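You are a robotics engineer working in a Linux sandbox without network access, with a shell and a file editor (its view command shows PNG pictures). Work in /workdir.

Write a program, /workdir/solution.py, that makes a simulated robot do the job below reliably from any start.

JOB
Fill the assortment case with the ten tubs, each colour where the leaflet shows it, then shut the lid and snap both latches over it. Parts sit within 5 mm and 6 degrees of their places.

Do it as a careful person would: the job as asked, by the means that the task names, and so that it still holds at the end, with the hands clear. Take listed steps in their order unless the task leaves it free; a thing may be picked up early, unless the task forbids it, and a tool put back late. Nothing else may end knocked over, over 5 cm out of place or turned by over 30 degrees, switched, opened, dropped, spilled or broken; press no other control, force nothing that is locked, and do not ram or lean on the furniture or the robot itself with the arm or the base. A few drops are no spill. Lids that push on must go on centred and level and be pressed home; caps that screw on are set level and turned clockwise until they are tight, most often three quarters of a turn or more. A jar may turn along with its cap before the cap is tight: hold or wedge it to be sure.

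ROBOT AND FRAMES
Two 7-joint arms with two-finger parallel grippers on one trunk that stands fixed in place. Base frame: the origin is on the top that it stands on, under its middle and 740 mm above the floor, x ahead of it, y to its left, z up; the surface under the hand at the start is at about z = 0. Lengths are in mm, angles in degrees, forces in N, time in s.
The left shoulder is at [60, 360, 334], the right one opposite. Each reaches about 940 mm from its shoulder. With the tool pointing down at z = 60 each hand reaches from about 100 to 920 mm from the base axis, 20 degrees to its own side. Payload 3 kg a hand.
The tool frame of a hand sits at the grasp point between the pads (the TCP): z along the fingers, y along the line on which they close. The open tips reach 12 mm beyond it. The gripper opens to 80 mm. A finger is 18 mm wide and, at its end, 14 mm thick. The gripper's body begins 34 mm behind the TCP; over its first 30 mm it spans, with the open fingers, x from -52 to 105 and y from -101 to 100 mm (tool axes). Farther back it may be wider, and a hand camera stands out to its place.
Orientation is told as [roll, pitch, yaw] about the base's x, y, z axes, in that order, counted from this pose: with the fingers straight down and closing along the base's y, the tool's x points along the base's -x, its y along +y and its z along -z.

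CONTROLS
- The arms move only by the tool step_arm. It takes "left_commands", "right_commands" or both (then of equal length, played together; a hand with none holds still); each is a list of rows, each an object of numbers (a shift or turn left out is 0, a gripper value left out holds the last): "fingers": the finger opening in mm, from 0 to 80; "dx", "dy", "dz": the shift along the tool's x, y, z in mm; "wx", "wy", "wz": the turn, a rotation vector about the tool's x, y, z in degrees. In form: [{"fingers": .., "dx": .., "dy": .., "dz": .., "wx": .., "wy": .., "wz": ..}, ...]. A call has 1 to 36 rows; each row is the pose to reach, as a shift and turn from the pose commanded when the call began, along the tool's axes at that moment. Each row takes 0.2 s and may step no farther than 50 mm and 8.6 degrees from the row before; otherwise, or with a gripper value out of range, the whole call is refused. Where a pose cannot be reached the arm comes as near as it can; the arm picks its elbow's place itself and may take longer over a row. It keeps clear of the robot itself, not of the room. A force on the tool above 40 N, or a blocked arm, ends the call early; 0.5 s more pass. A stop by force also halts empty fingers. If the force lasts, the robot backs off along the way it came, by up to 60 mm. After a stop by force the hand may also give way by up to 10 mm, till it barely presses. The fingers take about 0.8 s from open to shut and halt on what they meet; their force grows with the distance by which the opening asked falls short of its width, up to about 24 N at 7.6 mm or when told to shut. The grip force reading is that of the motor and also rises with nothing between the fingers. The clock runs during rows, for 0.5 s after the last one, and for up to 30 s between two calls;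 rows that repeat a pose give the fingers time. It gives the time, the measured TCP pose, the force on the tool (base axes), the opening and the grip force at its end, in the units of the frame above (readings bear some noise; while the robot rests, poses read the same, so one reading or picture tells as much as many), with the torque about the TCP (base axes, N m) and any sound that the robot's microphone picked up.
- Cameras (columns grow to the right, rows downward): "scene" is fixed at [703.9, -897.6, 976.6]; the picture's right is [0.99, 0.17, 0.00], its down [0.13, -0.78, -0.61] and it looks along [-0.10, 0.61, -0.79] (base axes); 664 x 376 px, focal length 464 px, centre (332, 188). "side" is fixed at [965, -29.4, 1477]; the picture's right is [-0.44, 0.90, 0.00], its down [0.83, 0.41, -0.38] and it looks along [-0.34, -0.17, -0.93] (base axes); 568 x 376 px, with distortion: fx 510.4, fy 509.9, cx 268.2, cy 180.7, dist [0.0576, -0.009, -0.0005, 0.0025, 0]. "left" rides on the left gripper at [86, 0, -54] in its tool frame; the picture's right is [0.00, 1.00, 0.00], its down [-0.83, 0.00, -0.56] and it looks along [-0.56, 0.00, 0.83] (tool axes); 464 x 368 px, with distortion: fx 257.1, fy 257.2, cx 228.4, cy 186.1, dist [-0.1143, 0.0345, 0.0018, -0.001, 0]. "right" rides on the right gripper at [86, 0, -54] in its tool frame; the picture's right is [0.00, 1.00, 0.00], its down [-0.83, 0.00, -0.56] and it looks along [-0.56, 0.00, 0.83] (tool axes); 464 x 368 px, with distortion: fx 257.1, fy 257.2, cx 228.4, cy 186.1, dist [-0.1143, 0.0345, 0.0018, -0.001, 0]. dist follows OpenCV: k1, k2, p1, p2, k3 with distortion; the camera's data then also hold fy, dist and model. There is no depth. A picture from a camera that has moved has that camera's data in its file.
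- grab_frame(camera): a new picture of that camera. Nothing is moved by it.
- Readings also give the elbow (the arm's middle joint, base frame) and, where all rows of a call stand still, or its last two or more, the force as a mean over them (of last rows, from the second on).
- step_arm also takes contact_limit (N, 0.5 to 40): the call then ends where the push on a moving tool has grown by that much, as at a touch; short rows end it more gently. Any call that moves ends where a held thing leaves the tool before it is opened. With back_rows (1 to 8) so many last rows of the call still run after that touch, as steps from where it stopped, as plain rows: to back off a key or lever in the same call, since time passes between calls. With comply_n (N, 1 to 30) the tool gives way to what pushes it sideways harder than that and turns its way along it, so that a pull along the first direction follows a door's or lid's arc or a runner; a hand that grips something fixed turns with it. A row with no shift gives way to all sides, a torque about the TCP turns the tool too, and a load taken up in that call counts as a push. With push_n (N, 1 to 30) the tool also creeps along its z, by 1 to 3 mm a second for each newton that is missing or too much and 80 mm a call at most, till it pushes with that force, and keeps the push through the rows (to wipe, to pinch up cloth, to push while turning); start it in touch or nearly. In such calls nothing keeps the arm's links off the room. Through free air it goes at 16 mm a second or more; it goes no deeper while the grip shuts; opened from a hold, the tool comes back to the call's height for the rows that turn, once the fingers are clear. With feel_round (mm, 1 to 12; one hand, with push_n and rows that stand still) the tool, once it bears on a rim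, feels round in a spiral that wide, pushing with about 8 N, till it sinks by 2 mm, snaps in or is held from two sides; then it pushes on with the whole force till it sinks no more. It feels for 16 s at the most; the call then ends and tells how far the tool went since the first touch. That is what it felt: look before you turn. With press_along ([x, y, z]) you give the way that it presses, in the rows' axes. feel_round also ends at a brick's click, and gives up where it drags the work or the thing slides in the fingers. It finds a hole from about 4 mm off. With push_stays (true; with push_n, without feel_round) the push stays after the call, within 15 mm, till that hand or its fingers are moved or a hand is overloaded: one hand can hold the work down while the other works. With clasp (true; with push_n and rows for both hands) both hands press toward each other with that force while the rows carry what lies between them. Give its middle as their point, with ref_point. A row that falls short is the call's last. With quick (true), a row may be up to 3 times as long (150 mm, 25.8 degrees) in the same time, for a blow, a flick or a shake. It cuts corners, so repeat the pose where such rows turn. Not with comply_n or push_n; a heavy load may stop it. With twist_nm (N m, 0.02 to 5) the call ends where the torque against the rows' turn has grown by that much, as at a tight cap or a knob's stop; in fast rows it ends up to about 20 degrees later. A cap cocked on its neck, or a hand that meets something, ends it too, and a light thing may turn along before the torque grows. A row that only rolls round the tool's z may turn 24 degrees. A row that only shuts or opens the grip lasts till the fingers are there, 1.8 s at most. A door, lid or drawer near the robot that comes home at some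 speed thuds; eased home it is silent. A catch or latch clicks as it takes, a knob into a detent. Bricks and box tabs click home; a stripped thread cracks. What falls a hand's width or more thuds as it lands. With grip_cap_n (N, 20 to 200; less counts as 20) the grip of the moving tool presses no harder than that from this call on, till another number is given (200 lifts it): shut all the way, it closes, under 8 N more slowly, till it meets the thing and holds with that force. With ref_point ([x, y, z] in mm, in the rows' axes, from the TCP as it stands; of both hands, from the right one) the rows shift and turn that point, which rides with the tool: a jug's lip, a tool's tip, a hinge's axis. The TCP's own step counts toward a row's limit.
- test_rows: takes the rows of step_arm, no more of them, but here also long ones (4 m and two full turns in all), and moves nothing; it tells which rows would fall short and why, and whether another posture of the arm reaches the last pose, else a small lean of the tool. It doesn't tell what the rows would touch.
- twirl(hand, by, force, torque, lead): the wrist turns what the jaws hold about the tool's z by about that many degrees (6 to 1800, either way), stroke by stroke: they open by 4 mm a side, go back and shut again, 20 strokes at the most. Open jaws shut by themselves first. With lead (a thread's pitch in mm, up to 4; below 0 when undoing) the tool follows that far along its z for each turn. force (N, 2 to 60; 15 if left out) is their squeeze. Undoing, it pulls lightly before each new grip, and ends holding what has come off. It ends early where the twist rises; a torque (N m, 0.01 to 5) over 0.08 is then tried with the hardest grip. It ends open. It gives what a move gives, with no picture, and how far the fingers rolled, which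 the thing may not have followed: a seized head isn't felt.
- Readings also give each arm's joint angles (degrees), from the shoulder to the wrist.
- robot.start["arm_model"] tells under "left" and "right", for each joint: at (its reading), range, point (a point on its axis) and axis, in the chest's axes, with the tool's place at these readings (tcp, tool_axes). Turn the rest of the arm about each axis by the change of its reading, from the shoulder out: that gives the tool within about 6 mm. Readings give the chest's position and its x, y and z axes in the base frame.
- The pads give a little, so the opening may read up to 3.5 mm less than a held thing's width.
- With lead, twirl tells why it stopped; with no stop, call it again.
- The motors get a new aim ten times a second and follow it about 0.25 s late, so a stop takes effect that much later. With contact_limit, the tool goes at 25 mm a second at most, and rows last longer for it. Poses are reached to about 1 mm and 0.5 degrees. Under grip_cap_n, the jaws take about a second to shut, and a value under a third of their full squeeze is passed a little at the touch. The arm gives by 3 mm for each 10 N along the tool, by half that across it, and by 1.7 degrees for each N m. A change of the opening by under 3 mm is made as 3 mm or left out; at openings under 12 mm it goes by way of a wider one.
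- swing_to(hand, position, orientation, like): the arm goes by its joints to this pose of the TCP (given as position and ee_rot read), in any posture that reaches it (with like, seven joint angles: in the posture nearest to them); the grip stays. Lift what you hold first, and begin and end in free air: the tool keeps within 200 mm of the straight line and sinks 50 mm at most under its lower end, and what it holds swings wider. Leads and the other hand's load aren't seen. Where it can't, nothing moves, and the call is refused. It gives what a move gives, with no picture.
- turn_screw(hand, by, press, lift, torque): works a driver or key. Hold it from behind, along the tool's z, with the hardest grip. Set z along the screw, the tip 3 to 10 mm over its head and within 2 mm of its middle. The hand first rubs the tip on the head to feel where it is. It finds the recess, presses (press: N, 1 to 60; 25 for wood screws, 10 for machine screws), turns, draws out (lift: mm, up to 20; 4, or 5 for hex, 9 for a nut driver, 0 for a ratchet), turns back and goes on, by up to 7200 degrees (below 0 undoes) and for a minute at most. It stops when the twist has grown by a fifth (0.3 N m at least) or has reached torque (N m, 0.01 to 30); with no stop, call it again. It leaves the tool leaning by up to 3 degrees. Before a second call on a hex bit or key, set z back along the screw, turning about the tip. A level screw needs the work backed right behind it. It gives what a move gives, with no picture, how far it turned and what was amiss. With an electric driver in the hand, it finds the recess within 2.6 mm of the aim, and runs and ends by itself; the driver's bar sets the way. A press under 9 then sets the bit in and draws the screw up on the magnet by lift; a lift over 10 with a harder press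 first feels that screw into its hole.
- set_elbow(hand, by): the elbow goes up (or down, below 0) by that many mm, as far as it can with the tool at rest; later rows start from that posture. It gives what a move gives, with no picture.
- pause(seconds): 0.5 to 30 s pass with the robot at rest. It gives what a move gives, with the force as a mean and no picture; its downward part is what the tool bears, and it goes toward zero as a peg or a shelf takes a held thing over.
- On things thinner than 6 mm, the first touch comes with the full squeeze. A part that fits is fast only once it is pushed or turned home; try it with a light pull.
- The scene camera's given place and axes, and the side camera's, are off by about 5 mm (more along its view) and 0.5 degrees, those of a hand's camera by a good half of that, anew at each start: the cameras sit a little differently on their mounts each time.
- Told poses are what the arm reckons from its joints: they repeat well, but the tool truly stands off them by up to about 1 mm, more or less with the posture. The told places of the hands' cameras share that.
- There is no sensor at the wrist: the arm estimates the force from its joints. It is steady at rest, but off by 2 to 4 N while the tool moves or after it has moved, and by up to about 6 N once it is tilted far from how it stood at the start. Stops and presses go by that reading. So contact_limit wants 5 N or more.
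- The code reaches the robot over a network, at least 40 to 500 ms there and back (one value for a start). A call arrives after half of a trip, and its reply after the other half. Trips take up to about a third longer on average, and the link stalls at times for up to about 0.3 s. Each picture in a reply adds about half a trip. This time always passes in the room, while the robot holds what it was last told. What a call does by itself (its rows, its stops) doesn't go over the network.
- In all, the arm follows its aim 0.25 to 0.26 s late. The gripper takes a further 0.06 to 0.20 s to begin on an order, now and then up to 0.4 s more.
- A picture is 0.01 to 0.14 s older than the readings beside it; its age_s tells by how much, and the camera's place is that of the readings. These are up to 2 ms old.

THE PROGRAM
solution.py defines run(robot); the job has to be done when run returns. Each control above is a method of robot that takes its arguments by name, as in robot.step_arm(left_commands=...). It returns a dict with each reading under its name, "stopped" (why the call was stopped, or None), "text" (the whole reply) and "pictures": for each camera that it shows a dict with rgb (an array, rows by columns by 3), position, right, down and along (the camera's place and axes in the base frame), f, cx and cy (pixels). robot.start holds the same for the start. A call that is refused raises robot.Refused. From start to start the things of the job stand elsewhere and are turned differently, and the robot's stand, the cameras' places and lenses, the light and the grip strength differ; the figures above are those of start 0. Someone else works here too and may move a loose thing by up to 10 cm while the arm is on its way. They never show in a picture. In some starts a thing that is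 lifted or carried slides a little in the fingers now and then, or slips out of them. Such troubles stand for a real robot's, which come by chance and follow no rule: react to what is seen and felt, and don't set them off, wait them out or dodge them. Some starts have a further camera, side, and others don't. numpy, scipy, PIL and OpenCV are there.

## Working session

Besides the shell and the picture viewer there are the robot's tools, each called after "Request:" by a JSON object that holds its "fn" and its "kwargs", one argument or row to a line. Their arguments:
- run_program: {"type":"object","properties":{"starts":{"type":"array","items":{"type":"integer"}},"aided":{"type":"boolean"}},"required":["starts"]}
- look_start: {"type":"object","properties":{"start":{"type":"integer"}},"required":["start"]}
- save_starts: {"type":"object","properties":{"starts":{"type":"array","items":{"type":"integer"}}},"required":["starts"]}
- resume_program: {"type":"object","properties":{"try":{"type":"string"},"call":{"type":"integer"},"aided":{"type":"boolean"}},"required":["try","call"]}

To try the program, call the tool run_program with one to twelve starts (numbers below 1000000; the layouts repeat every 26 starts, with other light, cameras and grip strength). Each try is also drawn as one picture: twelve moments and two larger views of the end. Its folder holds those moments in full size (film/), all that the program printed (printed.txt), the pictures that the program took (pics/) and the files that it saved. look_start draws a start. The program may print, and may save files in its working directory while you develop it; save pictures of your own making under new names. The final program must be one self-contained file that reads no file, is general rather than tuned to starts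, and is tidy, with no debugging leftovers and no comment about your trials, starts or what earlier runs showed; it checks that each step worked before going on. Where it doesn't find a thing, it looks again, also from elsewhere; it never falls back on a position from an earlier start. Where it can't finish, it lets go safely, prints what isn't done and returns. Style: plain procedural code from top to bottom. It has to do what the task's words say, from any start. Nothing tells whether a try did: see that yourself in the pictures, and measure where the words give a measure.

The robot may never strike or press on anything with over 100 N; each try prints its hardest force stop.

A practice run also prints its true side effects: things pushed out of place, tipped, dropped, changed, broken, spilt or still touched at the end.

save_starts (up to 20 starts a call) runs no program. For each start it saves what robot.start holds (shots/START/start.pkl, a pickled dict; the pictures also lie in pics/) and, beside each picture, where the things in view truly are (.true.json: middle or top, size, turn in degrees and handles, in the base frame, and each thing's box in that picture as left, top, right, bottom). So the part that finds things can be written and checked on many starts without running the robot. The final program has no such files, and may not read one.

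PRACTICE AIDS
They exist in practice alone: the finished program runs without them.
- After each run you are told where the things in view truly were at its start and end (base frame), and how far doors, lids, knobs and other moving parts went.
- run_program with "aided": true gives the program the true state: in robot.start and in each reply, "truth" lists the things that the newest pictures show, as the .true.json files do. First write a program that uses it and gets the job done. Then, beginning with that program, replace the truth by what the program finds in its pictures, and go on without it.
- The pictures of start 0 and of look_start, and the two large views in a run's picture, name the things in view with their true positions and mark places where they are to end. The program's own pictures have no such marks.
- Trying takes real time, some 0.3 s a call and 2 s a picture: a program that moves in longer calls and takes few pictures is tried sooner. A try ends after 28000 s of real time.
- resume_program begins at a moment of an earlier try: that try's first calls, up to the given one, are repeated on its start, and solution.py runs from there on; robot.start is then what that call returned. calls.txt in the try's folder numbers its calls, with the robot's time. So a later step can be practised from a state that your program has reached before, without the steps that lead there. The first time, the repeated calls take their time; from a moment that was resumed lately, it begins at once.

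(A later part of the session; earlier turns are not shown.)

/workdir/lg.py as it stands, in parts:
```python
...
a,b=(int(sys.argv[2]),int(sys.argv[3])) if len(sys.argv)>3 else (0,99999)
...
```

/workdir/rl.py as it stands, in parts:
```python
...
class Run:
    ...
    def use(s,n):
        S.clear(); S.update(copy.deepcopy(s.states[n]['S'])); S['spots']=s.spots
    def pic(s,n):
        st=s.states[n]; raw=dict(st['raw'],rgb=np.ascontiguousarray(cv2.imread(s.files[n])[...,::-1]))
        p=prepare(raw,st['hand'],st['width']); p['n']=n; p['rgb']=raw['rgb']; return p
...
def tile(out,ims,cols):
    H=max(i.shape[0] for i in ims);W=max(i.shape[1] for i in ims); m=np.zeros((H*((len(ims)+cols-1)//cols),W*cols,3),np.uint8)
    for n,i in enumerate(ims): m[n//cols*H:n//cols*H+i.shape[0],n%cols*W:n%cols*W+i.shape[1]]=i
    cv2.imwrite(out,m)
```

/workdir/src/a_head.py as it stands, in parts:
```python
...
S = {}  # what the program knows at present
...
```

```bash
cd /workdir && cat src/h_job.py src/z_dev.py; cat rl.py lg.py
```

```text
# ---------------------------------------------------------------- filling the case

def forget(tub):
    S["tubs"] = [other for other in S["tubs"] if other is not tub]


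def holding(hand):
    return bool(S["held"]) and -8 < opening(hand) - S["held"]["width"] < 4


def check_hold(hand, pic):
    """Measures how the tub sits in the fingers. False if it is gone or can't be made out."""
    if not holding(hand):
        return False
    pose, merit = find_held(pic, S["held"]["colour"], S["held"]["grip"])
    if merit > 190:
        S["held"]["grip"] = inverse(pose) @ pic["tool"]
    return merit > 190


def take(plan):
    """Looks at a tub once more from close by, grips it and lifts it. True if it is in the fingers."""
    hand, tub, grip, colour = plan["hand"], plan["tub"], plan["grip"], plan["tub"]["colour"]
    planned = tub["pose"] @ grip
    hover = shifted(planned, plan["back"])
    carry = plan["release"] and [hover, *gates(hand, hover, plan["release"][0]), *plan["release"]]
    if not take_turn(hand) or not travel(hand, hover, plan["spread"], [planned, *carry]):
        S["barred"].append((hand, planned))
        return False
    pic = unhidden(snap(hand), tub["pose"][:3, 3], things(tub))
    seen, merit = refit(TUB[colour], colour, tub["pose"], LOOSE, [pic], (9, 5, 3, 2))
    if merit < 0.55:
        S["missed"].append(planned)
        forget(tub)
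        return False
    tub["pose"] = seen
    pose = tub["pose"] @ grip
    cost, back, spread = way_in(tub, grip, plan["width"])
    if cost == np.inf or max(apart(pose, planned)) > 12:
        return False
    play(hand, glide(tool(hand), shifted(pose, back), 15) + glide(shifted(pose, back), shifted(pose, 0.4 * back), 20), spread)
    forget(tub)
    if feel(hand, pose) < 3:
        set_fingers(hand, 0)
        S["held"] = dict(colour=colour, grip=grip, width=plan["width"], origin=pose)
    if not holding(hand):
        S["missed"].append(pose)
        set_fingers(hand, spread)
        S["held"] = None
    move(hand, shifted(tool(hand), back), 12)
    return holding(hand)


def let_go(hand):
    set_fingers(hand, S["held"]["width"] + 16)
    S["held"] = None
    move(hand, shifted(tool(hand), 80 * UP), 15)


def release_for(hand, slot):
    """The tool's poses with the held tub just over the case and at its release, or None."""
    held = S["held"]
    return best_release(hand, tool(hand), held["colour"], held["grip"], held["width"], slot)[1] if holding(hand) else None


def carry(hand, slot):
    """Takes the held tub to the front of the case, as far as there is a low way."""
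    poses = release_for(hand, slot)
    stations = gates(hand, tool(hand), poses[0]) if poses else []
    while stations and holding(hand):
        go_along(hand, route(hand, stations.pop(0), onward=stations + poses))


def put_in(hand, slot):
    """Lowers the held tub into its pocket and lets it go. False if it is still held or was lost on the way."""
    just_located = False
    for _ in range(5):
        poses = release_for(hand, slot)
        if not poses or not travel(hand, poses[0], onward=poses[1:]):
            return False
        pic = snap(hand)
        poses = check_hold(hand, pic) and release_for(hand, slot)
        if not poses:
            return False
        if max(apart(tool(hand), poses[0])) > 14:
            continue
        if just_located or not case_has_moved(pic):
            S["case_seen_by"] = None
            move(hand, poses[0])
            feel(hand, poses[1])
            if holding(hand) and held_solid(tool(hand))[:, 2].min() < RIM - 12:
                let_go(hand)
                return True
            move(hand, shifted(poses[0], 20 * UP))
        just_located = holding(hand) and bool(locate_case(hand))
    return False


def press_home(hand, slot, pose):
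    """Presses on a tub with shut fingertips and draws it toward its place. True if its top then feels level with the rim."""
    top, home = apply(pose, 22 * UP), apply(seat_pose(slot), 22 * UP)
    toward = (home - top) * [1, 1, 0]
    way = toward / max(np.linalg.norm(toward), 1)
    for yaw, pitch in ((90, -12), (-90, 22), (90, -25), (-90, 35)):
        touch = frame(top - 4 * way, (0, 0, heading(S["case"]))) @ tool_pose((0, 0, 0), yaw, pitch)
        touch = shifted(touch, UP * (top[2] - apply(touch, TIPS)[:, 2].min()))
        if gap(apply(touch, HAND), things()) > 3 and travel(hand, shifted(touch, 22 * UP), 0, [touch]):
            feel(hand, shifted(touch, -6 * UP), 7)
            move(hand, shifted(tool(hand), -3 * UP), 2)
            move(hand, shifted(tool(hand), np.clip(toward + way, -6, 6) - UP), 1)
            height = apply(tool(hand), TIPS)[:, 2].min()
            play(hand, glide(tool(hand), shifted(tool(hand), 80 * UP), 15), [0, 0, 80, 80, 80, 80])
            return height < RIM
    return False


def check_seat(hand, slot, pics):
    """Marks a pocket as filled if its tub is seen to sit well in it, or has been pressed home."""
    slot["checks"] += 1
    error, pose = seat_error(slot, pics + locate_case(hand))
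    if error == np.inf:
        error, pose = seat_error(slot, look_from(hand, views_round(hand, seat_pose(slot)[:3, 3], 290, 15), 3))
    slot["filled"] = error < 2.9
    for _ in range(2):
        if not slot["filled"] and error < 14:
            level = press_home(hand, slot, pose)
            error, pose = seat_error(slot, [snap(hand)] + locate_case(hand))
            slot["filled"] = error < (4.8 if level else 2)


def set_down(hand):
    """Stands the held tub on a free place, or else where it came from, and lets it go once it touches."""
    held = S["held"]
    was_upright = (held["origin"] @ inverse(held["grip"]))[2, 2] > 0.8
    for _ in range(4):
        spot = best_spot(hand, held["colour"], held["grip"], was_upright)
        pose = held["origin"] if spot is None else spot
        if travel(hand, shifted(pose, 65 * UP), onward=[pose]) and holding(hand):
            check_hold(hand, snap(hand))
            feel(hand, shifted(pose, -12 * UP), 6)
            if holding(hand) and (spot is None or held_solid(tool(hand))[:, 2].min() < 22):
                let_go(hand)
                return
            move(hand, shifted(pose, 80 * UP))
        if not holding(hand):
            return
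        S["spots"] = [(rough, place) for rough, place in S["spots"] if np.linalg.norm((place - pose[:3, 3])[:2]) > 70]


def next_move():
    """The next tub to move: into its pocket, else to a better place, else out of the way of one that can't be had."""
    pairs = open_pairs()
    for slot, tub in pairs:
        if not tub["sure"]:
            return dict(tub=tub)
        plan = plan_move(tub, slot) or S["detours"].count(tub["colour"]) < 7 and plan_move(tub, None)
        if plan:
            return plan
    for _, tub in pairs:
        for other in sorted(S["tubs"], key=lambda other: apart(other["pose"], tub["pose"])[0]):
            plan = other is not tub and apart(other["pose"], tub["pose"])[0] < 130 and plan_move(other, None)
            if plan:
                return plan
    return None


def move_tub(plan):
    """Carries a plan out. Wherever the tub doesn't end in its pocket, it is looked for again."""
    tub, hand, slot = plan["tub"], plan.get("hand"), plan.get("slot")
    missing, place = len(missing_colours()), tub["pose"][:3, 3]
    if slot and S["case_seen_by"] != hand:
        locate_case(hand)
    if not hand:
        forget(tub)
    elif take(plan):
        if check_hold(hand, snap(hand)) and slot:
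            carry(hand, slot)
            if put_in(hand, slot):
                check_seat(hand, slot, [snap(hand)])
        if holding(hand):
            S["detours"].append(tub["colour"])
            set_down(hand)
        place = tool(hand)[:3, 3]
    if holding(S["hand"]):
        return
    S["held"] = None
    if len(missing_colours()) > missing:
        search_near(place)
    if len(missing_colours()) > missing:
        search()


def adopt_fallen():
    """Checks each empty pocket in which a tub of its colour is seen to stand, and looks again for what isn't seated there."""
    for slot, tub in itertools.product(S["slots"], S["tubs"]):
        in_place = tub["colour"] == slot["colour"] and apart(tub["pose"], seat_pose(slot))[0] < 10 and tub["pose"][2, 2] > 0.9
        if in_place and not slot["filled"] and slot["checks"] < 2:
            forget(tub)
            check_seat(nearer_hand(tub["pose"][:3, 3]), slot, [])
            if not slot["filled"]:
                search_near(tub["pose"][:3, 3])


def all_seated():
    """Looks the filled case over from several sides. A pocket whose tub doesn't sit in it counts as empty again."""
    hand = nearer_hand(S["case"][:3, 3])
    pics = locate_case(hand) + look_from(hand, views_round(hand, apply(S["case"], 40 * UP), 300, 15), 2)
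    for slot in S["slots"]:
        if seat_error(slot, pics)[0] > 4.2:
            check_seat(hand, slot, [])
    return all(slot["filled"] for slot in S["slots"])


def fill_case():
    search()
    for _ in range(45):
        adopt_fallen()
        if all(slot["filled"] for slot in S["slots"]) and all_seated():
            return True
        plan = next_move()
        if plan is None:
            S["tubs"], S["barred"] = [], []
            locate_case(nearer_hand(S["case"][:3, 3]))
            search()
            plan = next_move()
        if plan is None:
            return False
        move_tub(plan)
        if S["held"]:
            return False
    return False


# ---------------------------------------------------------------- the lid and the latches

def lid_height(hand, limit):
    """Feels with the shut fingertips how high the lid's front stands."""
    tips = apply(inverse(S["case"]) @ tool(hand), TIPS)
    touch = shifted(tool(hand), S["case"][:3, :3] @ ((0, -60, LID_TOP) - np.r_[tips[:, 0].mean(), tips[:, 1:].min(0)]))
    play(hand, glide(tool(hand), shifted(touch, 22 * UP), 15), 0)
    feel(hand, shifted(touch, -8 * UP), limit)
    height = LID_TOP + tool(hand)[2, 3] - touch[2, 3]
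    move(hand, shifted(touch, 30 * UP))
    return height


def shut_lid():
    for _ in range(6):
        plan = plan_lid()
        plan = plan and locate_case(plan[0]) and plan_lid()
        if not plan:
            continue
        hand, poses, widths = plan
        if not take_turn(hand) or not travel(hand, shifted(poses[0], 50 * UP), widths[0], poses):
            S["barred"].append((hand, poses[0]))
            continue
        if feel(hand, poses[0]) > 3 or not play(hand, poses, widths):
            move(hand, shifted(tool(hand), 70 * UP))
            continue
        front = shifted(tool(hand), -10 * S["case"][:3, 1])
        play(hand, [front, *glide(front, shifted(front, 35 * UP), 15)])
        height = lid_height(hand, 7)
        if height > LID_TOP + 2:
            height = lid_height(hand, 22)
        move(hand, shifted(tool(hand), 60 * UP))
        if height > LID_TOP - 3.5:
            S["lid"] = 0
            return height < LID_TOP + 3
    return False


def pinch_latch(hand, poses):
    """Raises a latch, holds the case down with the finger on the lid, and squeezes. True if the latch clicked."""
    S["heard"] = ""
    if feel(hand, poses[0]) < 3 and play(hand, poses[1:]):
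        move(hand, shifted(poses[-1], -11 * UP), 2)
        for width in np.arange(PINCH - 7, 25, -7):
            if "click" in S["heard"] or not play(hand, [shifted(tool(hand), 1.5 * S["case"][:3, 1])] * 3, width):
                break
    play(hand, glide(tool(hand), shifted(tool(hand), 60 * UP), 8), 80)
    return "click" in S["heard"]


def snap_latch(x):
    for _ in range(6):
        plan = plan_latch(x)
        plan = plan and locate_case(plan[0]) and plan_latch(x)
        if not plan:
            S["barred"] = []
            continue
        hand, poses = plan
        if not take_turn(hand) or not travel(hand, shifted(poses[0], 45 * UP), PINCH, poses):
            S["barred"].append((hand, poses[0]))
        elif pinch_latch(hand, poses):
            S["latches"][x] = 0
            return True
    return False


# ---------------------------------------------------------------- the job

def do_job():
    """Gives what was left undone, or None."""
    for hand in reversed(HANDS):
        move(hand, raised(tool(hand), 380))
    if not survey():
        return "nothing was done: the case or the leaflet's plan wasn't found"
    if not fill_case():
        empty = ", ".join(slot["colour"] for slot in S["slots"] if not slot["filled"])
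        return f"tubs not seated ({empty}); the lid and the latches are open"
    if not shut_lid():
        return "the lid isn't shut and the latches are open"
    left = [x for x in LATCH_X if not snap_latch(x)]
    return f"{len(left)} of the two latches didn't click" if left else None


def clear_away():
    """Sets down what is still held and takes both hands out of the way."""
    hand = S["hand"]
    if holding(hand):
        feel(hand, shifted(tool(hand), -UP * tool(hand)[2, 3]), 6)
        let_go(hand)
    for hand in (*HANDS, HANDS[0]):
        park(hand)


def run(robot):
    start = robot.start
    chest = frame(start["chest position"])
    chest[:3, :3] = np.transpose(start["chest axes"])
    S.clear()
    S.update(robot=robot, now=dict(start), chest=chest, hand="right", heard="", wood={}, case=None, case_seen_by=None,
             leaflet=None, slots=[], tubs=[], spots=[], held=None, missed=[], barred=[], detours=[], lid=LID_OPEN,
             latches={x: LATCH_OPEN for x in LATCH_X}, eye={hand: np.eye(4) for hand in HANDS})
    S["shoulder"] = {hand: arm(hand, joints(hand))[1][1] for hand in HANDS}
    S["mount"] = {hand: inverse(tool(hand)) @ told_pose(start["pictures"][hand]) for hand in HANDS}
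    undone = do_job()
    clear_away()
    print(f"Not done: {undone}." if undone else "Done: ten tubs seated, the lid shut and both latches snapped.")


import pickle, time, traceback, copy
np.set_printoptions(suppress=True, linewidth=200, precision=1)
D = dict(n=0, truth=[], depth=0, states={}, log=open("log.txt", "w"))
def say(*a):
    print(f"{D['n']:4d} {S['now']['clock']:5.0f}s" + " " * D["depth"], *a, file=D["log"], flush=True)
def state():
    return copy.deepcopy({k: v for k, v in S.items() if k not in ("robot", "now", "spots")})
class Proxy:
    def __init__(s, robot): s.r = robot; s.start = robot.start; s.Refused = robot.Refused
    def __getattr__(s, name):
        def call(**k):
            try: r = getattr(s.r, name)(**k)
            except s.r.Refused as e:
                D["n"] += 1; say("REFUSED", name, str(e)[:200]); raise
            D["n"] += 1
            if r.get("truth"): D["truth"] = r["truth"]
            if name == "grab_frame" and k["camera"] in HANDS: D["states"][D["n"]] = dict(S=state(), width=opening(k["camera"]), hand=k["camera"], truth=r.get("truth"), raw={a: b for a, b in r["pictures"][k["camera"]].items() if a != "rgb"})
            if name == "swing_to": say("swing", k["hand"], np.array(k["like"]), "->", np.array(r[k["hand"] + "_joint angles"]))
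            if name == "test_rows" and "fall short" in r["text"]: say("VETO", r["text"][:130])
            if r.get("stopped"): say("STOP", str(r["stopped"])[:75].replace("the force on the tool", "force"))
            if r.get("heard"): say("heard", r["heard"], *([f"{h} w{r[h + '_width']} g{r[h + '_finger_force']} F{r[h + '_ft_force']}" for h in HANDS if h + "_commands" in k]))
            if name == "step_arm":
                h = "left" if "left_commands" in k else "right"; row = k[h + "_commands"][-1]
                goal = tool(h) @ frame([row.get(a, 0) for a in ("dx", "dy", "dz")], [row.get(a, 0) for a in ("wx", "wy", "wz")])
                miss = np.linalg.norm(goal[:3, 3] - r[h + "_position"])
                if miss > 6 and not r.get("stopped"): say("SHORT", h, round(miss, 1), np.array(r[h + "_joint angles"]), r["text"][:200].replace("\n", " "))
            return r
        return call
def true_of(name, place):
    c = [t for t in D["truth"] if t["name"] == name]
    return min(c, key=lambda t: np.linalg.norm(np.subtract(t["centre"], place))) if c else None
def tub_text(colour, pose):
    t = true_of(colour + " tub", pose[:3, 3])
    text = f"{colour} {pose[:3, 3]} tilt{np.degrees(np.arccos(min(pose[2, 2], 1))):.0f}"
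    return text + (f" err{pose[:3, 3] - t['centre']} tilt{t['tilt']:.0f}" if t else "")
def case_text():
    t = true_of("assortment case", (0, 0, 0))
    if not t or S["case"] is None: return str(S["case"] is not None and S["case"][:2, 3])
    E = inverse(frame([*t["centre"][:2], 0], (0, 0, t["yaw"])) @ frame((0, 2.7, 0))) @ S["case"]
    return f"case {S['case'][:2, 3]} {heading(S['case']):.1f} err{E[:2, 3]} {heading(E):.1f}"
def hook(name, before=None, after=None):
    f = globals()[name]
    def g(*a, **k):
        if before: say(name, before(*a, **k))
        D["depth"] += 1
        try: r = f(*a, **k)
        finally: D["depth"] -= 1
        text = after(r, *a, **k) if after else None
        if text is not None: say(name, "=", text)
        return r
    globals()[name] = g
_quality = quality
def quality(*a, **k):
    D["q"] = _quality(*a, **k); return D["q"]
def seat_text(r, slot, pics):
    t = true_of(slot["colour"] + " tub", seat_pose(slot)[:3, 3])
    c = true_of("assortment case", (0, 0, 0))
    true = f"true{apply(inverse(seat_pose(slot)), t['centre'])} z{t['centre'][2]:.0f} tilt{t['tilt']:.0f}" if t else ""
    return f"{r[0]:.1f} {slot['colour']} q{D['q']:.2f} top{apply(inverse(seat_pose(slot)) @ r[1], 22 * UP) - 22 * UP} {true}"
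hook("seat_error", None, seat_text)
INJECT = 0
_release_for = release_for
def release_for(hand, slot):
    poses = _release_for(hand, slot)
    if poses and INJECT:
        rng = np.random.default_rng(int(slot["place"][0] + 500 + S["case"][0, 3] // 20) + slot["checks"] + D.get("tries", 0))
        a = rng.uniform(0, 2 * np.pi)
        poses = [shifted(p, INJECT * np.array([np.cos(a), np.sin(a), 0])) for p in poses]
    return poses
_locate_case = locate_case
def locate_case(hand):
    if S["held"]: D["tries"] = D.get("tries", 0) + 1
    return _locate_case(hand)
def held_text(r, hand, pic):
    t = S["held"] and true_of(S["held"]["colour"] + " tub", pic["tool"][:3, 3])
    return f"{r} w{opening(hand)} est{inverse(S['held']['grip'])[:3, 3]} true{apply(inverse(pic['tool']), t['centre'])}" if t else str(r)
hook("check_hold", None, held_text)
hook("survey", None, lambda r: f"{r} {case_text()} eye {[np.r_[e[:3, 3], turn_of(e)] for e in S['eye'].values()]} missing {missing_colours()} spots {len(S['spots'])}")
hook("move_tub", lambda p: tub_text(p["tub"]["colour"], p["tub"]["pose"]) + (f" {p['hand']} cost{p['cost']:.0f} w{p['width']:.0f} at{p['grip'][:3, 3]} -> {p['slot']['place'] if p['slot'] else 'spot'}" if "hand" in p else " study"))
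hook("refit", None, lambda r, shape, colour, pose, *a: None if "solid" not in shape else f"q{r[1]:.2f} moved{(inverse(pose) @ r[0])[:3, 3]}{turn_of(inverse(pose) @ r[0])} " + tub_text(colour, r[0]))
hook("take", None, lambda r, p: f"{r} w{opening(p['hand'])}")
hook("locate_case", None, lambda r, *a: f"{bool(r)} q{D['q']:.2f} {case_text()}")
hook("feel", None, lambda r, h, *a: f"left {r:.1f} F{force(h)}" + (f" low{held_solid(tool(h))[:, 2].min():.0f}" if S["held"] else ""))
hook("case_has_moved", None, lambda r, *a: r or None)
hook("find_held", None, lambda r, pic, colour, grip: f"m{r[1]:.0f} slid{(inverse(pic['tool']) @ r[0])[:3, 3] - inverse(grip)[:3, 3]} {apart(r[0], pic['tool'] @ inverse(grip))[1]:.0f}deg" if r[1] < 230 or max(apart(r[0], pic['tool'] @ inverse(grip))) > 3.5 else None)
hook("put_in", None, lambda r, *a: r)
hook("check_seat", None, lambda r, h, slot, pics: slot["filled"])
hook("press_home", None, lambda r, *a: r)
hook("set_down", lambda *a: "")
hook("search_near", lambda p: p, lambda r, p: f"missing {missing_colours()} " + (tub_text(S["tubs"][-1]["colour"], S["tubs"][-1]["pose"]) if S["tubs"] else ""))
hook("search", None, lambda r: f"missing {missing_colours()}")
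hook("sweep", lambda *a: a)
hook("travel", None, lambda r, h, goal, *a, **k: None if r else f"FAILED {h} {goal[:3, 3]} at {tool(h)[:3, 3]} {joints(h)}")
hook("all_seated", None, lambda r: r)
hook("lid_height", None, lambda r, *a: f"{r:.1f}")
hook("shut_lid", None, lambda r: r)
hook("pinch_latch", None, lambda r, h, *a: f"{r} {h}")
hook("snap_latch", None, lambda r, x: r)
_run = run
def run(robot):
    try: _run(Proxy(robot))
    except Exception:
        traceback.print_exc(file=D["log"]); print("CRASH", traceback.format_exc()[-300:])
    D["log"].flush()
    pickle.dump(dict(states=D["states"], end=state(), spots=S["spots"]), open("states.pkl", "wb"))
import sys,time,glob,pickle,types,os,copy
for f in sorted(glob.glob('/workdir/src/[a-y]_*.py')): exec(compile(open(f).read(),f,'exec'))
np.set_printoptions(suppress=True,linewidth=200,precision=1)
class Run:
    def __init__(s,name):
        s.dir='/workdir/runs/'+name; d=pickle.load(open(s.dir+'/states.pkl','rb')); s.states=d['states']; s.end=d['end']; s.spots=d['spots']
        fs=sorted((f for f in glob.glob(s.dir+'/pics/*.png') if not os.path.basename(f).startswith('000')),key=lambda f:int(os.path.basename(f).split('_')[0]))
        s.files=dict(zip(s.states,fs))
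        if len(fs)!=len(s.states): print('pics',len(fs),'states',len(s.states))
    def use(s,n):
        S.clear(); S.update(copy.deepcopy(s.states[n]['S'])); S['spots']=s.spots
    def pic(s,n):
        st=s.states[n]; raw=dict(st['raw'],rgb=np.ascontiguousarray(cv2.imread(s.files[n])[...,::-1]))
        p=prepare(raw,st['hand'],st['width']); p['n']=n; p['rgb']=raw['rgb']; return p
    def truth(s,n): return s.states[n]['truth']
def case_truth(T):
    c=[t for t in T if t['name']=='assortment case'][0]; return frame([*c['centre'][:2],0],(0,0,c['yaw']))@frame((0,2.7,0))
def draw(pic,items,k=2,dim=True):
    im=(pic['rgb'][...,::-1]*((0.6+0.4*pic['clear'][...,None]) if dim else 1)).astype(np.uint8); im=cv2.resize(im,None,fx=k,fy=k,interpolation=cv2.INTER_CUBIC)
    for it in items:
        sh,T=it[:2]; col=it[2] if len(it)>2 else (255,0,255)
        vis=facing(sh,T[None],pic,'')[0]; C=apply(T,sh['corners'])
        for a,b,l,r in sh['edges']:
            if vis[l] or vis[r]:
                uv=project(pic,C[a]+np.linspace(0,1,8)[:,None]*(C[b]-C[a])); cv2.polylines(im,[np.round((uv*k+(k-1)/2)*16).astype(np.int32)],False,col,1,cv2.LINE_AA,4)
    return im
def crop(im,pic,place,r,k):
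    c=(project(pic,np.array(place))*k).astype(int); im=cv2.copyMakeBorder(im,r,r,r,r,cv2.BORDER_CONSTANT); c=np.clip(c,0,np.array(im.shape[1::-1])-2*r)
    return im[c[1]:c[1]+2*r,c[0]:c[0]+2*r]
def tile(out,ims,cols):
    H=max(i.shape[0] for i in ims);W=max(i.shape[1] for i in ims); m=np.zeros((H*((len(ims)+cols-1)//cols),W*cols,3),np.uint8)
    for n,i in enumerate(ims): m[n//cols*H:n//cols*H+i.shape[0],n%cols*W:n%cols*W+i.shape[1]]=i
    cv2.imwrite(out,m)
import sys,re
def routine(l):
    t=l[12:].strip()
    if t.startswith('refit = '):
        q=float(re.search(r'q(\S+)',t).group(1)); return q>=0.55
    if t.startswith('seat_error'): return float(t.split()[2])<2.9 and ('tilt0' in t or 'tilt' not in t)
    if t.startswith('check_hold = True'): return True
    if t.startswith('feel = left'): return float(t.split()[3])<2
    if t.startswith('locate_case = True'): return True
    return t.startswith(('take = True','put_in = True','check_seat = True','search = missing []'))
a,b=(int(sys.argv[2]),int(sys.argv[3])) if len(sys.argv)>3 else (0,99999)
full=len(sys.argv)>4
for l in open(f'/workdir/runs/{sys.argv[1]}/log.txt'):
    try: n=int(l[:4])
    except ValueError: print(l.rstrip()[:150]); continue
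    if a<=n<=b and (full or not routine(l)): print(re.sub(r'\s+',' ',l.rstrip().replace('stopped in ','').replace(': force changed by as much as was','')) [:165])
```

```bash
cd /workdir && cat src/c_motion.py src/f_plan.py
```

```text
# ---------------------------------------------------------------- the arms

def other_hand(hand):
    return HANDS[1 - HANDS.index(hand)]


def tool(hand):
    pose = frame(S["now"][hand + "_position"])
    pose[:3, :3] = Rotation.from_euler("xyz", S["now"][hand + "_ee_rot"], degrees=True).as_matrix()
    return pose @ frame(turn=(0, 180, 0))


def joints(hand):
    return np.array(S["now"][hand + "_joint angles"])


def opening(hand):
    return S["now"][hand + "_width"]


def force(hand):
    return np.array(S["now"][hand + "_ft_force"])


def arm(hand, angles):
    """The tool's pose at these joint angles, and a point on each joint's axis with its direction."""
    model = S["robot"].start["arm_model"][hand]
    pose, points, axes = S["chest"], [], []
    for at, point, axis, angle in zip(model["at"], np.array(model["point"]), np.array(model["axis"]), angles):
        points.append(apply(pose, point))
        axes.append(pose[:3, :3] @ axis)
        turn = frame(turn=axis * (angle - at))
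        turn[:3, 3] = point - turn[:3, :3] @ point
        pose = pose @ turn
    end = frame(model["tcp"])
    end[:3, :3] = np.transpose(model["tool_axes"])
    return pose @ end, np.array(points), np.array(axes)


def hand_solids(pose, *widths):
    return apply(pose, HAND + [solid for width in widths for solid in finger_solids(width)])


def arm_solids(hand, angles):
    """The forearm, which bulges toward the robot's middle."""
    _, points, axes = arm(hand, angles)
    along, inward = SIDE[hand] * axes[4:6]
    pose = frame(points[5])
    pose[:3, :3] = np.transpose([np.cross(inward, along), inward, along])
    return apply(pose, FOREARM)


def bearing(hand, pose):
    """In which direction from its shoulder the arm has to reach for a pose."""
    x, y, _ = apply(pose, (0, 0, -200)) - S["shoulder"][hand]
    return np.degrees(np.arctan2(y, x))


def solve(hand, angles, goal, margin=1, free=True):
    """The posture that the arm comes to on its way to a pose, or None where it would fall short."""
    low, high = np.transpose(S["robot"].start["arm_model"][hand]["range"]) + [[margin], [-margin]]
    least_bend = min(35 + margin, angles[3] - 1)  # of the elbow
    for _ in range(16):
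        pose, points, axes = arm(hand, angles)
        error = np.r_[(goal[:3, 3] - pose[:3, 3]) / 300, cv2.Rodrigues(goal[:3, :3] @ pose[:3, :3].T)[0][:, 0]]
        if abs(error).max() < 0.005:
            return angles if angles[3] > least_bend else None
        rates = np.vstack([np.cross(axes, pose[:3, 3] - points).T / 300, axes.T]) * free
        for _ in range(2):
            step = np.degrees(rates.T @ np.linalg.solve(rates @ rates.T + 3e-4 * np.eye(6), error))
            rates = rates * ~((angles <= low) & (step < 0) | (angles >= high) & (step > 0))
        angles = np.clip(angles + step * min(1, 30 / (abs(step).max() + 1e-6)), low, high)
    return None


def postures(hand, goal):
    """The clear postures in which the arm reaches a pose with room to spare: elbow up, then swung to either side."""
    outward = SIDE[hand] * bearing(hand, goal)
    roll = wrap(outward - SIDE[hand] * lean_and_yaw(goal)[1] + 45) - 45
    in_range = np.linalg.norm((apply(goal, (0, 0, -200)) - S["shoulder"][hand])[:2]) < 840
    for lift, swing, fixed in ((30, 0, 2), (30, 0, 7), (38, 60, 1), (38, -60, 1), (58, 70, 1), (58, -70, 1)) if in_range else ():
        angles = solve(hand, np.array([outward - 0.9 * swing, lift, swing, 130, -swing, 50, roll]), goal, 6, np.arange(7) != fixed)
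        if angles is not None and angles[5] > (30 if swing else 18) and gap(arm_solids(hand, angles), things()) > 14:
            yield angles


def posture(hand, goal):
    return next(postures(hand, goal), None)


def glide(start, goal, step=35, degrees=8, full_turns=0):
    """Poses in even steps from start to goal; with a full turn the wrist goes the other way round."""
    (lean, yaw), (last_lean, last_yaw) = lean_and_yaw(start), lean_and_yaw(goal)
    turn, shift = wrap(last_yaw - yaw) + 360 * full_turns, goal[:3, 3] - start[:3, 3]
    count = int(max(np.linalg.norm(shift) / step, np.hypot(np.linalg.norm(last_lean - lean), 1.05 * turn) / degrees)) + 1
    return [frame(start[:3, 3] + shift * part, lean + (last_lean - lean) * part) @ tool_pose((0, 0, 0), yaw + turn * part)
            for part in np.arange(1, count + 1) / count]


def follow(hand, angles, stations):
    """The legs from each of these poses to the next and the postures on the way, or None where the arm can't follow."""
    legs, chain = [], [angles]
    for start, goal in itertools.pairwise(stations):
        turn = wrap(lean_and_yaw(goal)[1] - lean_and_yaw(start)[1])
        roll = chain[-1][6] + 45 + SIDE[hand] * (wrap(bearing(hand, goal) - bearing(hand, start)) - turn)
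        legs.append(glide(start, goal, full_turns=SIDE[hand] * round(roll / 360) * (abs(turn) > 20)))
        for pose in legs[-1]:
            chain.append(solve(hand, chain[-1], pose))
            if chain[-1] is None:
                return None
    return legs, chain


def rows_for(hand, poses):
    back = inverse(tool(hand))
    return [dict(zip(("dx", "dy", "dz", "wx", "wy", "wz"), map(float, [*(back @ pose)[:3, 3], *turn_of(back @ pose)])))
            for pose in poses]


def ask(control, **arguments):
    """Calls one of the robot's controls. Gives the reply, or None if the call was refused."""
    try:
        reply = getattr(S["robot"], control)(**arguments)
    except S["robot"].Refused:
        return None
    S["now"].update(reply)
    S["heard"] += str(reply.get("heard", ""))
    return reply


def in_reach(hand, poses):
    """Whether the robot itself says that it can go through these poses, clear of its body and its other arm."""
    rows, turn = rows_for(hand, poses[::-(len(poses) // 36 + 1)][::-1]), np.zeros(3)
    for row in rows:  # a turn has to count on past half a circle
        short = np.array([row["wx"], row["wy"], row["wz"]])
        turn = min(short, short * (1 - 360 / (np.linalg.norm(short) + 1e-6)), key=lambda way: np.linalg.norm(way - turn))
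        row["wx"], row["wy"], row["wz"] = turn.tolist()
    reply = ask("test_rows", **{hand + "_commands": rows})
    return reply is not None and "fall short" not in reply["text"]


def play(hand, poses, widths=None, **options):
    """Moves a hand through poses. True if it got to the last one."""
    for first in range(0, len(poses), 35):
        part = poses[first:first + 35]
        rows = rows_for(hand, part)
        if widths is not None:
            for row, width in zip(rows, np.broadcast_to(widths, len(poses))[first:]):
                row["fingers"] = float(width)
        reply = ask("step_arm", **{hand + "_commands": rows + rows[-1:]}, **options)
        if reply is None or reply["stopped"] or max(apart(tool(hand), part[-1])) > 6:
            return False
    return True


def move(hand, goal, step=25):
    return play(hand, glide(tool(hand), goal, step))


def feel(hand, goal, limit=8):
    """Moves slowly toward a pose and stops at a touch. Gives the distance that was left."""
    play(hand, glide(tool(hand), goal, 4, 2), contact_limit=limit)
    return apart(tool(hand), goal)[0]


def set_fingers(hand, width):
    ask("step_arm", **{hand + "_commands": [dict(fingers=float(width))] * 2})


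def route(hand, goal, width=None, onward=()):
    """The legs of the lowest clear way to a pose (up, across, down) after which the arm can go onward, or None."""
    here, other = tool(hand), other_hand(hand)
    around = [TABLE_TOP, *things(), *hand_solids(tool(other), opening(other)), *arm_solids(other, joints(other))]
    body = list(hand_solids(np.eye(4), opening(hand), opening(hand) if width is None else width))
    if S["held"] and hand == S["hand"]:
        body.append(held_solid(np.eye(4)))

    def room(start, end):
        return gap([apply(pose, body) for pose in [start] + glide(start, end, 20, 5)], around)

    for height in (0, 150, 190, 230, 270, 320, 380):
        start, end = raised(here, height), raised(goal, height)
        if any(room(low, high) < min(room(low, low) - 1.5, 10) or room(high, high) < 16 for low, high in ((here, start), (goal, end))):
            continue
        legs, chain = follow(hand, joints(hand), [here, start, end, goal, *onward]) or (None, None)
        if not legs or min(room(*step) for step in itertools.pairwise([start] + legs[1])) < 16:
            continue
        arms = [arm_solids(hand, angles) for angles in chain]
        if gap(arms, around) > min(gap(arms[0], around) - 1, 8) and in_reach(hand, [*itertools.chain(*legs)]):
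            return legs[:3]
    return None


def go_along(hand, legs, width=None):
    return legs is not None and all(max(apart(tool(hand), leg[-1])) < 1.5 or play(hand, leg, width) for leg in legs)


def swing_over(hand, goal, onward):
    """Brings the arm high over a pose by its joints, in a posture from which it can go down to it and onward."""
    high, here = raised(goal, 360), tool(hand)
    ways = (follow(hand, angles, [*onward[::-1], goal, high]) for angles in postures(hand, [goal, *onward][-1]))
    turn = Rotation.from_matrix((high @ frame(turn=(0, 180, 0)))[:3, :3]).as_euler("xyz", degrees=True)
    for _, chain in filter(None, ways):
        if gap([arm_solids(hand, angles) for angles in chain], things()) < 8:
            continue
        for place in (high[:3, 3], (max(here[0, 3], 480), here[1, 3], 360), (500, -300 * SIDE[hand], 380)):
            if go_along(hand, route(hand, tool_pose(place, lean_and_yaw(tool(hand))[1]))) and ask(
                    "swing_to", hand=hand, position=high[:3, 3].tolist(), orientation=turn.tolist(), like=chain[-1].tolist()):
                return True
    return False


def travel(hand, goal, width=None, onward=()):
    """Takes a hand to a pose through free air. True if it got there."""
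    legs = route(hand, goal, width, onward)
    if legs is None and swing_over(hand, goal, onward):
        legs = route(hand, goal, width, onward)
    return go_along(hand, legs, width)


def park(hand):
    goal = tool_pose((430, 630, 350), 0) if hand == "left" else tool_pose((430, -700, 350), 0)
    return apart(tool(hand), goal)[0] < 10 or travel(hand, goal)


def take_turn(hand):
    """Clears the way for a hand. False if the other one can't make room."""
    S["hand"] = hand
    return park(other_hand(hand)) or park(hand) and park(other_hand(hand))


# ---------------------------------------------------------------- planning; a cost of inf means that it can't be done

HOVER = 100
PITCHES = (0, 10, -10, 20, -20, 30, -30, 38, -38, 46, -46, 52, -52)
DEPTH_COSTS = {5: 0, 10: 2, -1: 4}
OFFSET_COSTS = {0: 0, 10: 4, -10: 4, 16: 16, -16: 16}
RELEASES = ((0, 0, range(2, 27, 2)), (5, 0.4, range(10, 25, 2)), (28, 2.3, range(4, 11, 2)))  # lean, shift back, drops
PINCH = 74  # the opening of the fingers at a latch


def reach(hand, place):
    return np.linalg.norm(place[:2] - S["shoulder"][hand][:2])


def nearer_hand(place):
    return min(HANDS, key=lambda hand: reach(hand, place))


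def alike(pose, other):
    return abs(pose - other)[:3, :3].max() < 0.3 and abs(pose - other).max() < 20


def reach_cost(hand, pose):
    angles = posture(hand, pose)
    if angles is None or any(name == hand and alike(pose, other) for name, other in S["barred"]):
        return np.inf
    return 0.1 * max(reach(hand, pose[:3, 3]) - 700, 0) + 0.1 * max(abs(angles[6] + 45) - 110, 0) + 0.15 * abs(angles[2])


def grips(tub):
    """Ways to hold a tub, the plainest first: cost, the tool's pose in the tub's frame, and the width between the pads."""
    half, up, found = TUB[tub["colour"]]["solid"].max(0), tub["pose"][2, :3], []
    for face, across, flip in itertools.product(range(3), range(3), (1, -1)):
        if face == across or abs(up[face]) < 0.5 or half[across] > 30:
            continue
        square, y, z = np.eye(4), flip * np.eye(3)[across], -np.sign(up[face]) * np.eye(3)[face]
        square[:3, :3] = np.transpose([np.cross(y, z), y, z])
        for pitch, depth, offset in itertools.product(PITCHES, DEPTH_COSTS, OFFSET_COSTS):
            grip = square @ frame((offset, 0, depth - half[face]), (0, pitch, 0))
            pose = tub["pose"] @ grip
            lean = np.degrees(np.arccos(np.clip(-pose[2, 2], -1, 1)))
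            misses = sum(alike(pose, missed) for missed in S["missed"])
            if lean < 54:
                cost = 0.1 * abs(pitch) + 0.1 * lean + OFFSET_COSTS[offset] + DEPTH_COSTS[depth] + 10 * misses
                found.append((cost, grip, 2 * half[across]))
    return sorted(found, key=lambda entry: entry[0])


def way_in(tub, grip, width):
    """The best straight way to a grip and back: cost, the shift out to where the hand hovers, the fingers' opening."""
    pose, body, others = tub["pose"] @ grip, tub_solid(tub), things(tub)
    best = np.inf, None, None
    if gap(apply(pose, finger_solids(width)), others) < 0:
        return best
    for cost, way in enumerate((-pose[:3, 2], UP)):
        shifts = [way * part * HOVER for part in (0, 0.15, 0.35, 0.65, 1)] + [way * HOVER + UP * rise for rise in (40, 90)]
        for spare in (16, 9):
            hand = hand_solids(pose, width + spare)
            room = gap([hand + shift for shift in shifts], [TABLE_TOP, body, *others])
            total = 2 * cost + 2.5 * max(7.5 - room, 0)
            if room > 2 and total < best[0] and gap([body + shift for shift in shifts], others) > min(gap(body, others), 4) - 2:
                best = total, way * HOVER, width + spare
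        if best[0] < 2:
            break
    return best


def best_release(hand, start, colour, grip, width, slot):
    """Where to let a tub go so that it drops into its pocket: cost, and the tool's poses over the case and at the release.

    The tub may lean toward the latches, about its front edge, to keep the hand clear of the lid.
    """
    around, best = things(), (np.inf, None)
    for flip, (roll, shift, rises) in itertools.product((0, 180), RELEASES):
        cost, poses = np.inf, None
        for rise in reversed(rises):
            edge = frame((slot["place"][0], slot["place"][1] - 24.3 + shift, FLOOR + rise), (roll, 0, 0))
            pose = S["case"] @ edge @ frame((0, 24.3, 22), (0, 0, flip))
            room = gap([hand_solids(shifted(pose @ grip, UP * height), width, width + 16) for height in (0, 20, 50)], around)
            if room < 1.5 or gap(apply(pose, TUB[colour]["solid"]), around) < -0.6:
                break
            if (total := 0.2 * rise + 0.7 * roll + 3 * max(3.5 - room, 0)) < cost:
                cost, poses = total, [shifted(pose @ grip, UP * (RIM + 18 - FLOOR - rise)), pose @ grip]
        if cost < best[0]:
            cost += reach_cost(hand, poses[1]) + 0.03 * apart(start, poses[1])[1]
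            best = min(best, (cost, poses), key=lambda entry: entry[0])
    return best


def gates(hand, start, hover):
    """Stations on a low way round the case to its front, so that a tub that slips out falls only a little, on the table."""
    (x, y, height), (goal_x, _, goal_height) = apply(inverse(S["case"]), [start[:3, 3], hover[:3, 3]])
    corner, gate = start.copy(), hover.copy()
    corner[:3, 3] = apply(S["case"], (np.copysign(185, x), -105, max(height, goal_height)))
    gate[:3, 3] = apply(S["case"], (goal_x, -105, goal_height))
    return [pose for pose in ([corner, gate] if y > -70 else [gate])
            if reach_cost(hand, pose) < 15 and gap(hand_solids(pose, 80), things()) > 20]


def turns_left(colour, pose):
    """How many quarter turns stand a tub up from the side on which it would come to rest."""
    axis = abs(pose[2, :3]).argmax()
    if axis == 2:
        return 0 if pose[2, 2] > 0 else 2
    return 2 if axis == 1 and colour in BIG else 1


def best_pitch(colour, grip):
    """How to lean the tool to set a tub down most nearly upright: cost, pitch, and the tool's height as the tub touches."""
    found = [(np.inf, 0, 0)]
    for pitch in range(-52, 53, 4):
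        hand = tool_pose((0, 0, 0), 0, pitch)
        pose = hand @ inverse(grip)
        tilt = np.degrees(np.arccos(min(abs(pose[2, :3]).max(), 1)))
        if tilt < 24:
            height = -apply(pose, TUB[colour]["solid"])[:, 2].min()
            if hand_solids(hand, 70)[..., 2].min() + height > 14:
                found.append((60 * turns_left(colour, pose) + 0.5 * tilt + 0.1 * abs(pitch), pitch, height))
    return min(found)


def best_spot(hand, colour, grip, for_both):
    """The tool's pose as a tub touches the table at an even, open place in easy reach, if need be of both hands; or None."""
    cost, pitch, height = best_pitch(colour, grip)
    around, rated = things(), []
    for rough, place in S["spots"] if cost < np.inf else ():
        room = gap(block((-35, 35), (-35, 35), (0, 200)) + place, around, 70)
        stretch = max(abs(reach(taker, place) - 560) for taker in (HANDS if for_both else [hand]))
        if room > 10 and abs(reach(hand, place) - 560) < 220:
            rated.append((100 * rough - 0.6 * room + 0.3 * max(stretch - 100, 0) + 0.03 * apart(tool(hand), frame(place))[0], place))
    for _, place in sorted(rated, key=lambda entry: entry[0])[:12]:
        outward = np.degrees(np.arctan2(*(place - S["shoulder"][hand])[1::-1]))
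        for yaw in sorted(outward + np.arange(0, 360, 45), key=lambda yaw: abs(wrap(yaw - lean_and_yaw(tool(hand))[1]))):
            pose = tool_pose(place + UP * height, yaw, pitch)
            if gap([hand_solids(shifted(pose, UP * rise), 80) for rise in (0, 60, 120)], around) > 10 and reach_cost(hand, pose) < 12:
                return pose
    return None


def plan_move(tub, slot):
    """The best way to take a tub to its pocket, or without a slot to a better place on the table. None if there is none."""
    best = dict(cost=np.inf)
    for cost, grip, width in grips(tub):
        if cost >= best["cost"]:
            break
        if not slot:
            cost += best_pitch(tub["colour"], grip)[0]
        if cost >= best["cost"] or slot and grip[2, 3] < 11.5:
            continue
        tight, back, spread = way_in(tub, grip, width)
        for hand in HANDS if cost + tight < best["cost"] else ():
            pose = tub["pose"] @ grip
            total = cost + tight + 2 * (hand != S["hand"]) + reach_cost(hand, pose)
            extra, release = 0, []
            if slot and total < best["cost"]:
                extra, release = best_release(hand, pose, tub["colour"], grip, width, slot)
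            if total + extra < best["cost"] and posture(hand, shifted(pose, back)) is not None:
                best = dict(cost=total + extra, tub=tub, slot=slot, hand=hand, grip=grip, width=width, back=back,
                            spread=spread, release=release)
    return best if best["cost"] < np.inf else None


def open_pairs():
    """The empty pockets that may be filled now, each with its tub, the front row first.

    A big tub at the back goes in before all others, as it needs the pockets before it empty.
    """
    empty, pairs = [slot for slot in S["slots"] if not slot["filled"]], []
    for colour in COLOURS:
        slots, tubs = ([entry for entry in entries if entry["colour"] == colour] for entries in (empty, S["tubs"]))
        pairs += min((list(zip(order, tubs)) for order in itertools.permutations(slots)), key=lambda chosen: sum(
            apart(seat_pose(slot), tub["pose"])[0] ** 2 for slot, tub in chosen))
    first = [slot["place"][0] for slot in empty if slot["colour"] in BIG and slot["place"][1] > 0]
    pairs.sort(key=lambda pair: (pair[0]["place"][0] not in first, pair[0]["place"][1]))
    return [(slot, tub) for slot, tub in pairs if slot["place"][1] > 0 or all(abs(slot["place"][0] - x) > 55 for x in first)]


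def lid_arc(flip, first_roll, last_roll):
    """Poses and openings by which the fingers, astride the lid's tab, tip the lid over and let it down gently."""
    poses, widths = [], []
    for angle in np.interp(np.arange(56), (0, 5, 11, 17, 23, 28, 50, 55), (LID_OPEN, 80, 40, 15, 6, 3, -1.5, -3.5)):
        width = np.interp(angle, (15, 60), (48, 22))
        tab = apply(frame(HINGE, (-angle, 0, 0)), (0, -LID_REACH, 0))
        offset = 0, np.interp(angle, (85, LID_OPEN), (width / 2, 0)), np.interp(angle, (0, 70), (2, -2))
        roll = np.interp(angle, (0, 70, LID_OPEN), (last_roll, max(10, first_roll), first_roll))
        poses.append(S["case"] @ frame(tab, (roll, 0, 0)) @ tool_pose(offset, flip))
        widths.append(width)
    return poses, widths


def plan_lid():
    """The hand that shuts the lid, with its poses and openings, or None."""
    best, found = np.inf, None
    for hand, flip, first_roll, last_roll in itertools.product(HANDS, (0, 180), (-10, 5, 20), (40, 30)):
        poses, widths = lid_arc(flip, first_roll, last_roll)
        cost = 0.3 * first_roll - 0.6 * last_roll + max(reach_cost(hand, pose) for pose in poses[:34:11])
        if cost < best and gap([apply(pose, HAND) for pose in poses[:8]], things()) > 8:
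            best, found = cost, (hand, poses, widths)
    return found


def latch_arc(x, flip, pitch, slant):
    """Poses by which one finger raises a latch up to its snap while the other comes down over the lid."""
    turn, poses = tool_pose((0, 0, 0), flip, pitch), []
    corner = min(apply(turn, TIPS * [1, 0, 1]), key=lambda point: point[2]) * [bool(pitch), 0, 1]
    for angle, ahead in [(LATCH_OPEN, 8), *((angle, 0) for angle in np.linspace(LATCH_OPEN, 9, 10))]:
        end = apply(frame((x, LATCH_Y - 1.5 - ahead - 0.12 * abs(slant), LATCH_Z), (angle, 0, 0)), LATCH_REACH * UP)
        overlap, clearance = np.interp(angle, (9, 30), (4.6, 8)), np.interp(angle, (9, 30), (1, 4))
        roll = np.degrees(np.arcsin((LID_TOP + clearance + overlap - end[2]) / PINCH))
        pad = S["case"] @ frame(end, (0, 0, slant)) @ frame(turn=(roll, 0, 0))
        poses.append(pad @ shifted(turn, (0, PINCH / 2, -overlap) - corner))
    return poses


def plan_latch(x):
    """The hand that snaps a latch, with its poses, or None."""
    best, found = np.inf, None
    for slant, pitch, hand, flip in itertools.product((0, 24, -24), (0, 15, -15, 28, -28), HANDS, (0, 180)):
        poses, cost = latch_arc(x, flip, pitch, slant), abs(slant) + abs(pitch) + 2 * (hand != S["hand"])
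        if cost < best and (room := gap([apply(pose, HAND) for pose in poses], things(), 12)) > 3:
            cost += 5 * (12 - room) + max(reach_cost(hand, pose) for pose in poses[::5])
            if cost < best:
                best, found = cost, (hand, poses)
    return found
```

```bash
cd /workdir && python3 lg.py 025_start52 0 200 | head -60; python3 - <<'E'
from rl import *
r=Run('025_start52')
ks=list(r.states)
print([(k,r.states[k]['hand'][0]) for k in ks[:24]])
ims=[]
for k in ks[:18]:
    r.use(k); p=r.pic(k); ims.append(cv2.resize(p['rgb'][...,::-1],None,fx=.6,fy=.6))
    print(k,p['hand'],(S['wood'][p['hand']]/S['wood'][p['hand']][1]).round(2).tolist(), round(float(S['wood'][p['hand']][1]),3))
tile('v/a.png',ims,6)
E
```

```text
 2 3s sweep (530, 0)
 52 74s survey = True case [ 467.2 -158.4] 88.4 err[-0.5 0.1] 0.4 eye [array([ 2.6, 5.7, -1.4, 0.3, -0.2, 0.1]), array([ 1.1, 0.3, -4.4, 0. , -0.1, 0.2])] missing ['
 52 74s search_near [ 355.3 -225.3 0. ]
 61 94s search_near = missing ['orange'] green [ 502.9 -336.9 30.5] tilt20 err[-0.1 -0.9 0.5] tilt20
 61 94s search_near [359.2 -85.3 0. ]
 70 108s search_near = missing ['orange'] green [ 502.9 -336.9 30.5] tilt20 err[-0.1 -0.9 0.5] tilt20
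 70 108s search_near [ 527.1 -160.1 -0. ]
 79 120s search_near = missing ['orange'] green [ 502.9 -336.9 30.5] tilt20 err[-0.1 -0.9 0.5] tilt20
 79 120s sweep (530, 0)
 102 145s sweep (620, 25)
 126 172s sweep (430, -25)
 153 199s search = missing ['orange']
 153 199s move_tub white [472.5 144.9 35.1] tilt3 err[ 0.5 -0.1 1.1] tilt0 right cost10 w55 at[ 0. 0. 17.] -> [ 82. -28.]
 182 244s locate_case = False q0.04 case [ 467.2 -158.4] 88.4 err[-0.5 0.1] 0.4
 186 249s refit = q0.50 moved[-0.9 -0.1 -0.4][-2.5 0.8 -0.3] white [472.4 145.8 34.7] tilt0 err[0.4 0.8 0.7] tilt0
 186 249s take = False w71.0
 186 249s search_near [472.5 144.9 35.1]
 197 266s search_near = missing ['orange'] white [471.1 145.3 33.8] tilt0 err[-0.9 0.3 -0.2] tilt0
 197 266s move_tub white [471.1 145.3 33.8] tilt0 err[-0.9 0.3 -0.2] tilt0 left cost10 w55 at[ 0. 0. 17.] -> [ 82. -28.]
Traceback (most recent call last):
  File "solution.py", line 1709, in run
    try: _run(Proxy(robot))
         ~~~~^^^^^^^^^^^^^^
  File "solution.py", line 1604, in run
    undone = do_job()
  File "solution.py", line 1575, in do_job
    if not fill_case():
           ~~~~~~~~~^^
  File "solution.py", line 1485, in fill_case
    adopt_fallen()
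    ~~~~~~~~~~~~^^
  File "solution.py", line 1467, in adopt_fallen
    check_seat(nearer_hand(tub["pose"][:3, 3]), slot, [])
    ~~~~~~~~~~^^^^^^^^^^^^^^^^^^^^^^^^^^^^^^^^^^^^^^^^^^^
  File "solution.py", line 1654, in g
    try: r = f(*a, **k)
             ~^^^^^^^^^
  File "solution.py", line 1388, in check_seat
    error, pose = seat_error(slot, pics + locate_case(hand))
                  ~~~~~~~~~~^^^^^^^^^^^^^^^^^^^^^^^^^^^^^^^^
  File "solution.py", line 1654, in g
    try: r = f(*a, **k)
             ~^^^^^^^^^
  File "solution.py", line 1264, in seat_error
    pose, merit = refit(TUB[colour]["top"], colour, seat, (3, 3, 2, 1.5, 1.5, 2), pics, (7, 4, 2, 2))
                  ~~~~~^^^^^^^^^^^^^^^^^^^^^^^^^^^^^^^^^^^^^^^^^^^^^^^^^^^^^^^^^^^^^^^^^^^^^^^^^^^^^^
  File "solution.py", line 1654, in g
    try: r = f(*a, **k)
             ~^^^^^^^^^
  File "solution.py", line 845, in refit
    pose = refine([(shape, colour, pose, spread, pics)], reaches)[0][0]
           ~~~~~~^^^^^^^^^^^^^^^^^^^^^^^^^^^^^^^^^^^^^^^^^^^^^^^^
  File "solution.py", line 686, in refine
    rows, offsets, weights = np.vstack(rows), np.concatenate(offsets), np.concatenate(weights)
                             ~~~~~~~~~^^^^^^
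ValueError: need at least one array to concatenate
[(7, 'r'), (10, 'r'), (13, 'r'), (16, 'r'), (22, 'l'), (25, 'l'), (28, 'l'), (31, 'l'), (35, 'l'), (38, 'l'), (41, 'l'), (46, 'r'), (49, 'r'), (52, 'r'), (55, 'r'), (58, 'r'), (61, 'r'), (64, 'r'), (67, 'r'), (70, 'r'), (73, 'r'), (76, 'r'), (79, 'r'), (82, 'r')]
7 right [1.2000000476837158, 1.0, 0.5899999737739563] 0.32
10 right [1.2000000476837158, 1.0, 0.5899999737739563] 0.32
13 right [1.2000000476837158, 1.0, 0.5899999737739563] 0.32
16 right [1.2000000476837158, 1.0, 0.5899999737739563] 0.32
22 left [1.340000033378601, 1.0, 0.5099999904632568] 0.737
25 left [1.2799999713897705, 1.0, 0.5199999809265137] 0.774
28 left [1.3300000429153442, 1.0, 0.5199999809265137] 0.745
31 left [1.5, 1.0, 0.550000011920929] 0.605
35 left [1.409999966621399, 1.0, 0.5099999904632568] 0.701
38 left [1.5, 1.0, 0.5099999904632568] 0.659
41 left [1.4500000476837158, 1.0, 0.5400000214576721] 0.659
46 right [1.2000000476837158, 1.0, 0.5899999737739563] 0.32
49 right [1.2000000476837158, 1.0, 0.5899999737739563] 0.32
52 right [1.2000000476837158, 1.0, 0.5899999737739563] 0.32
55 right [1.2000000476837158, 1.0, 0.5899999737739563] 0.32
58 right [1.2000000476837158, 1.0, 0.5899999737739563] 0.32
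61 right [1.2000000476837158, 1.0, 0.5899999737739563] 0.32
64 right [1.2000000476837158, 1.0, 0.5899999737739563] 0.32
```

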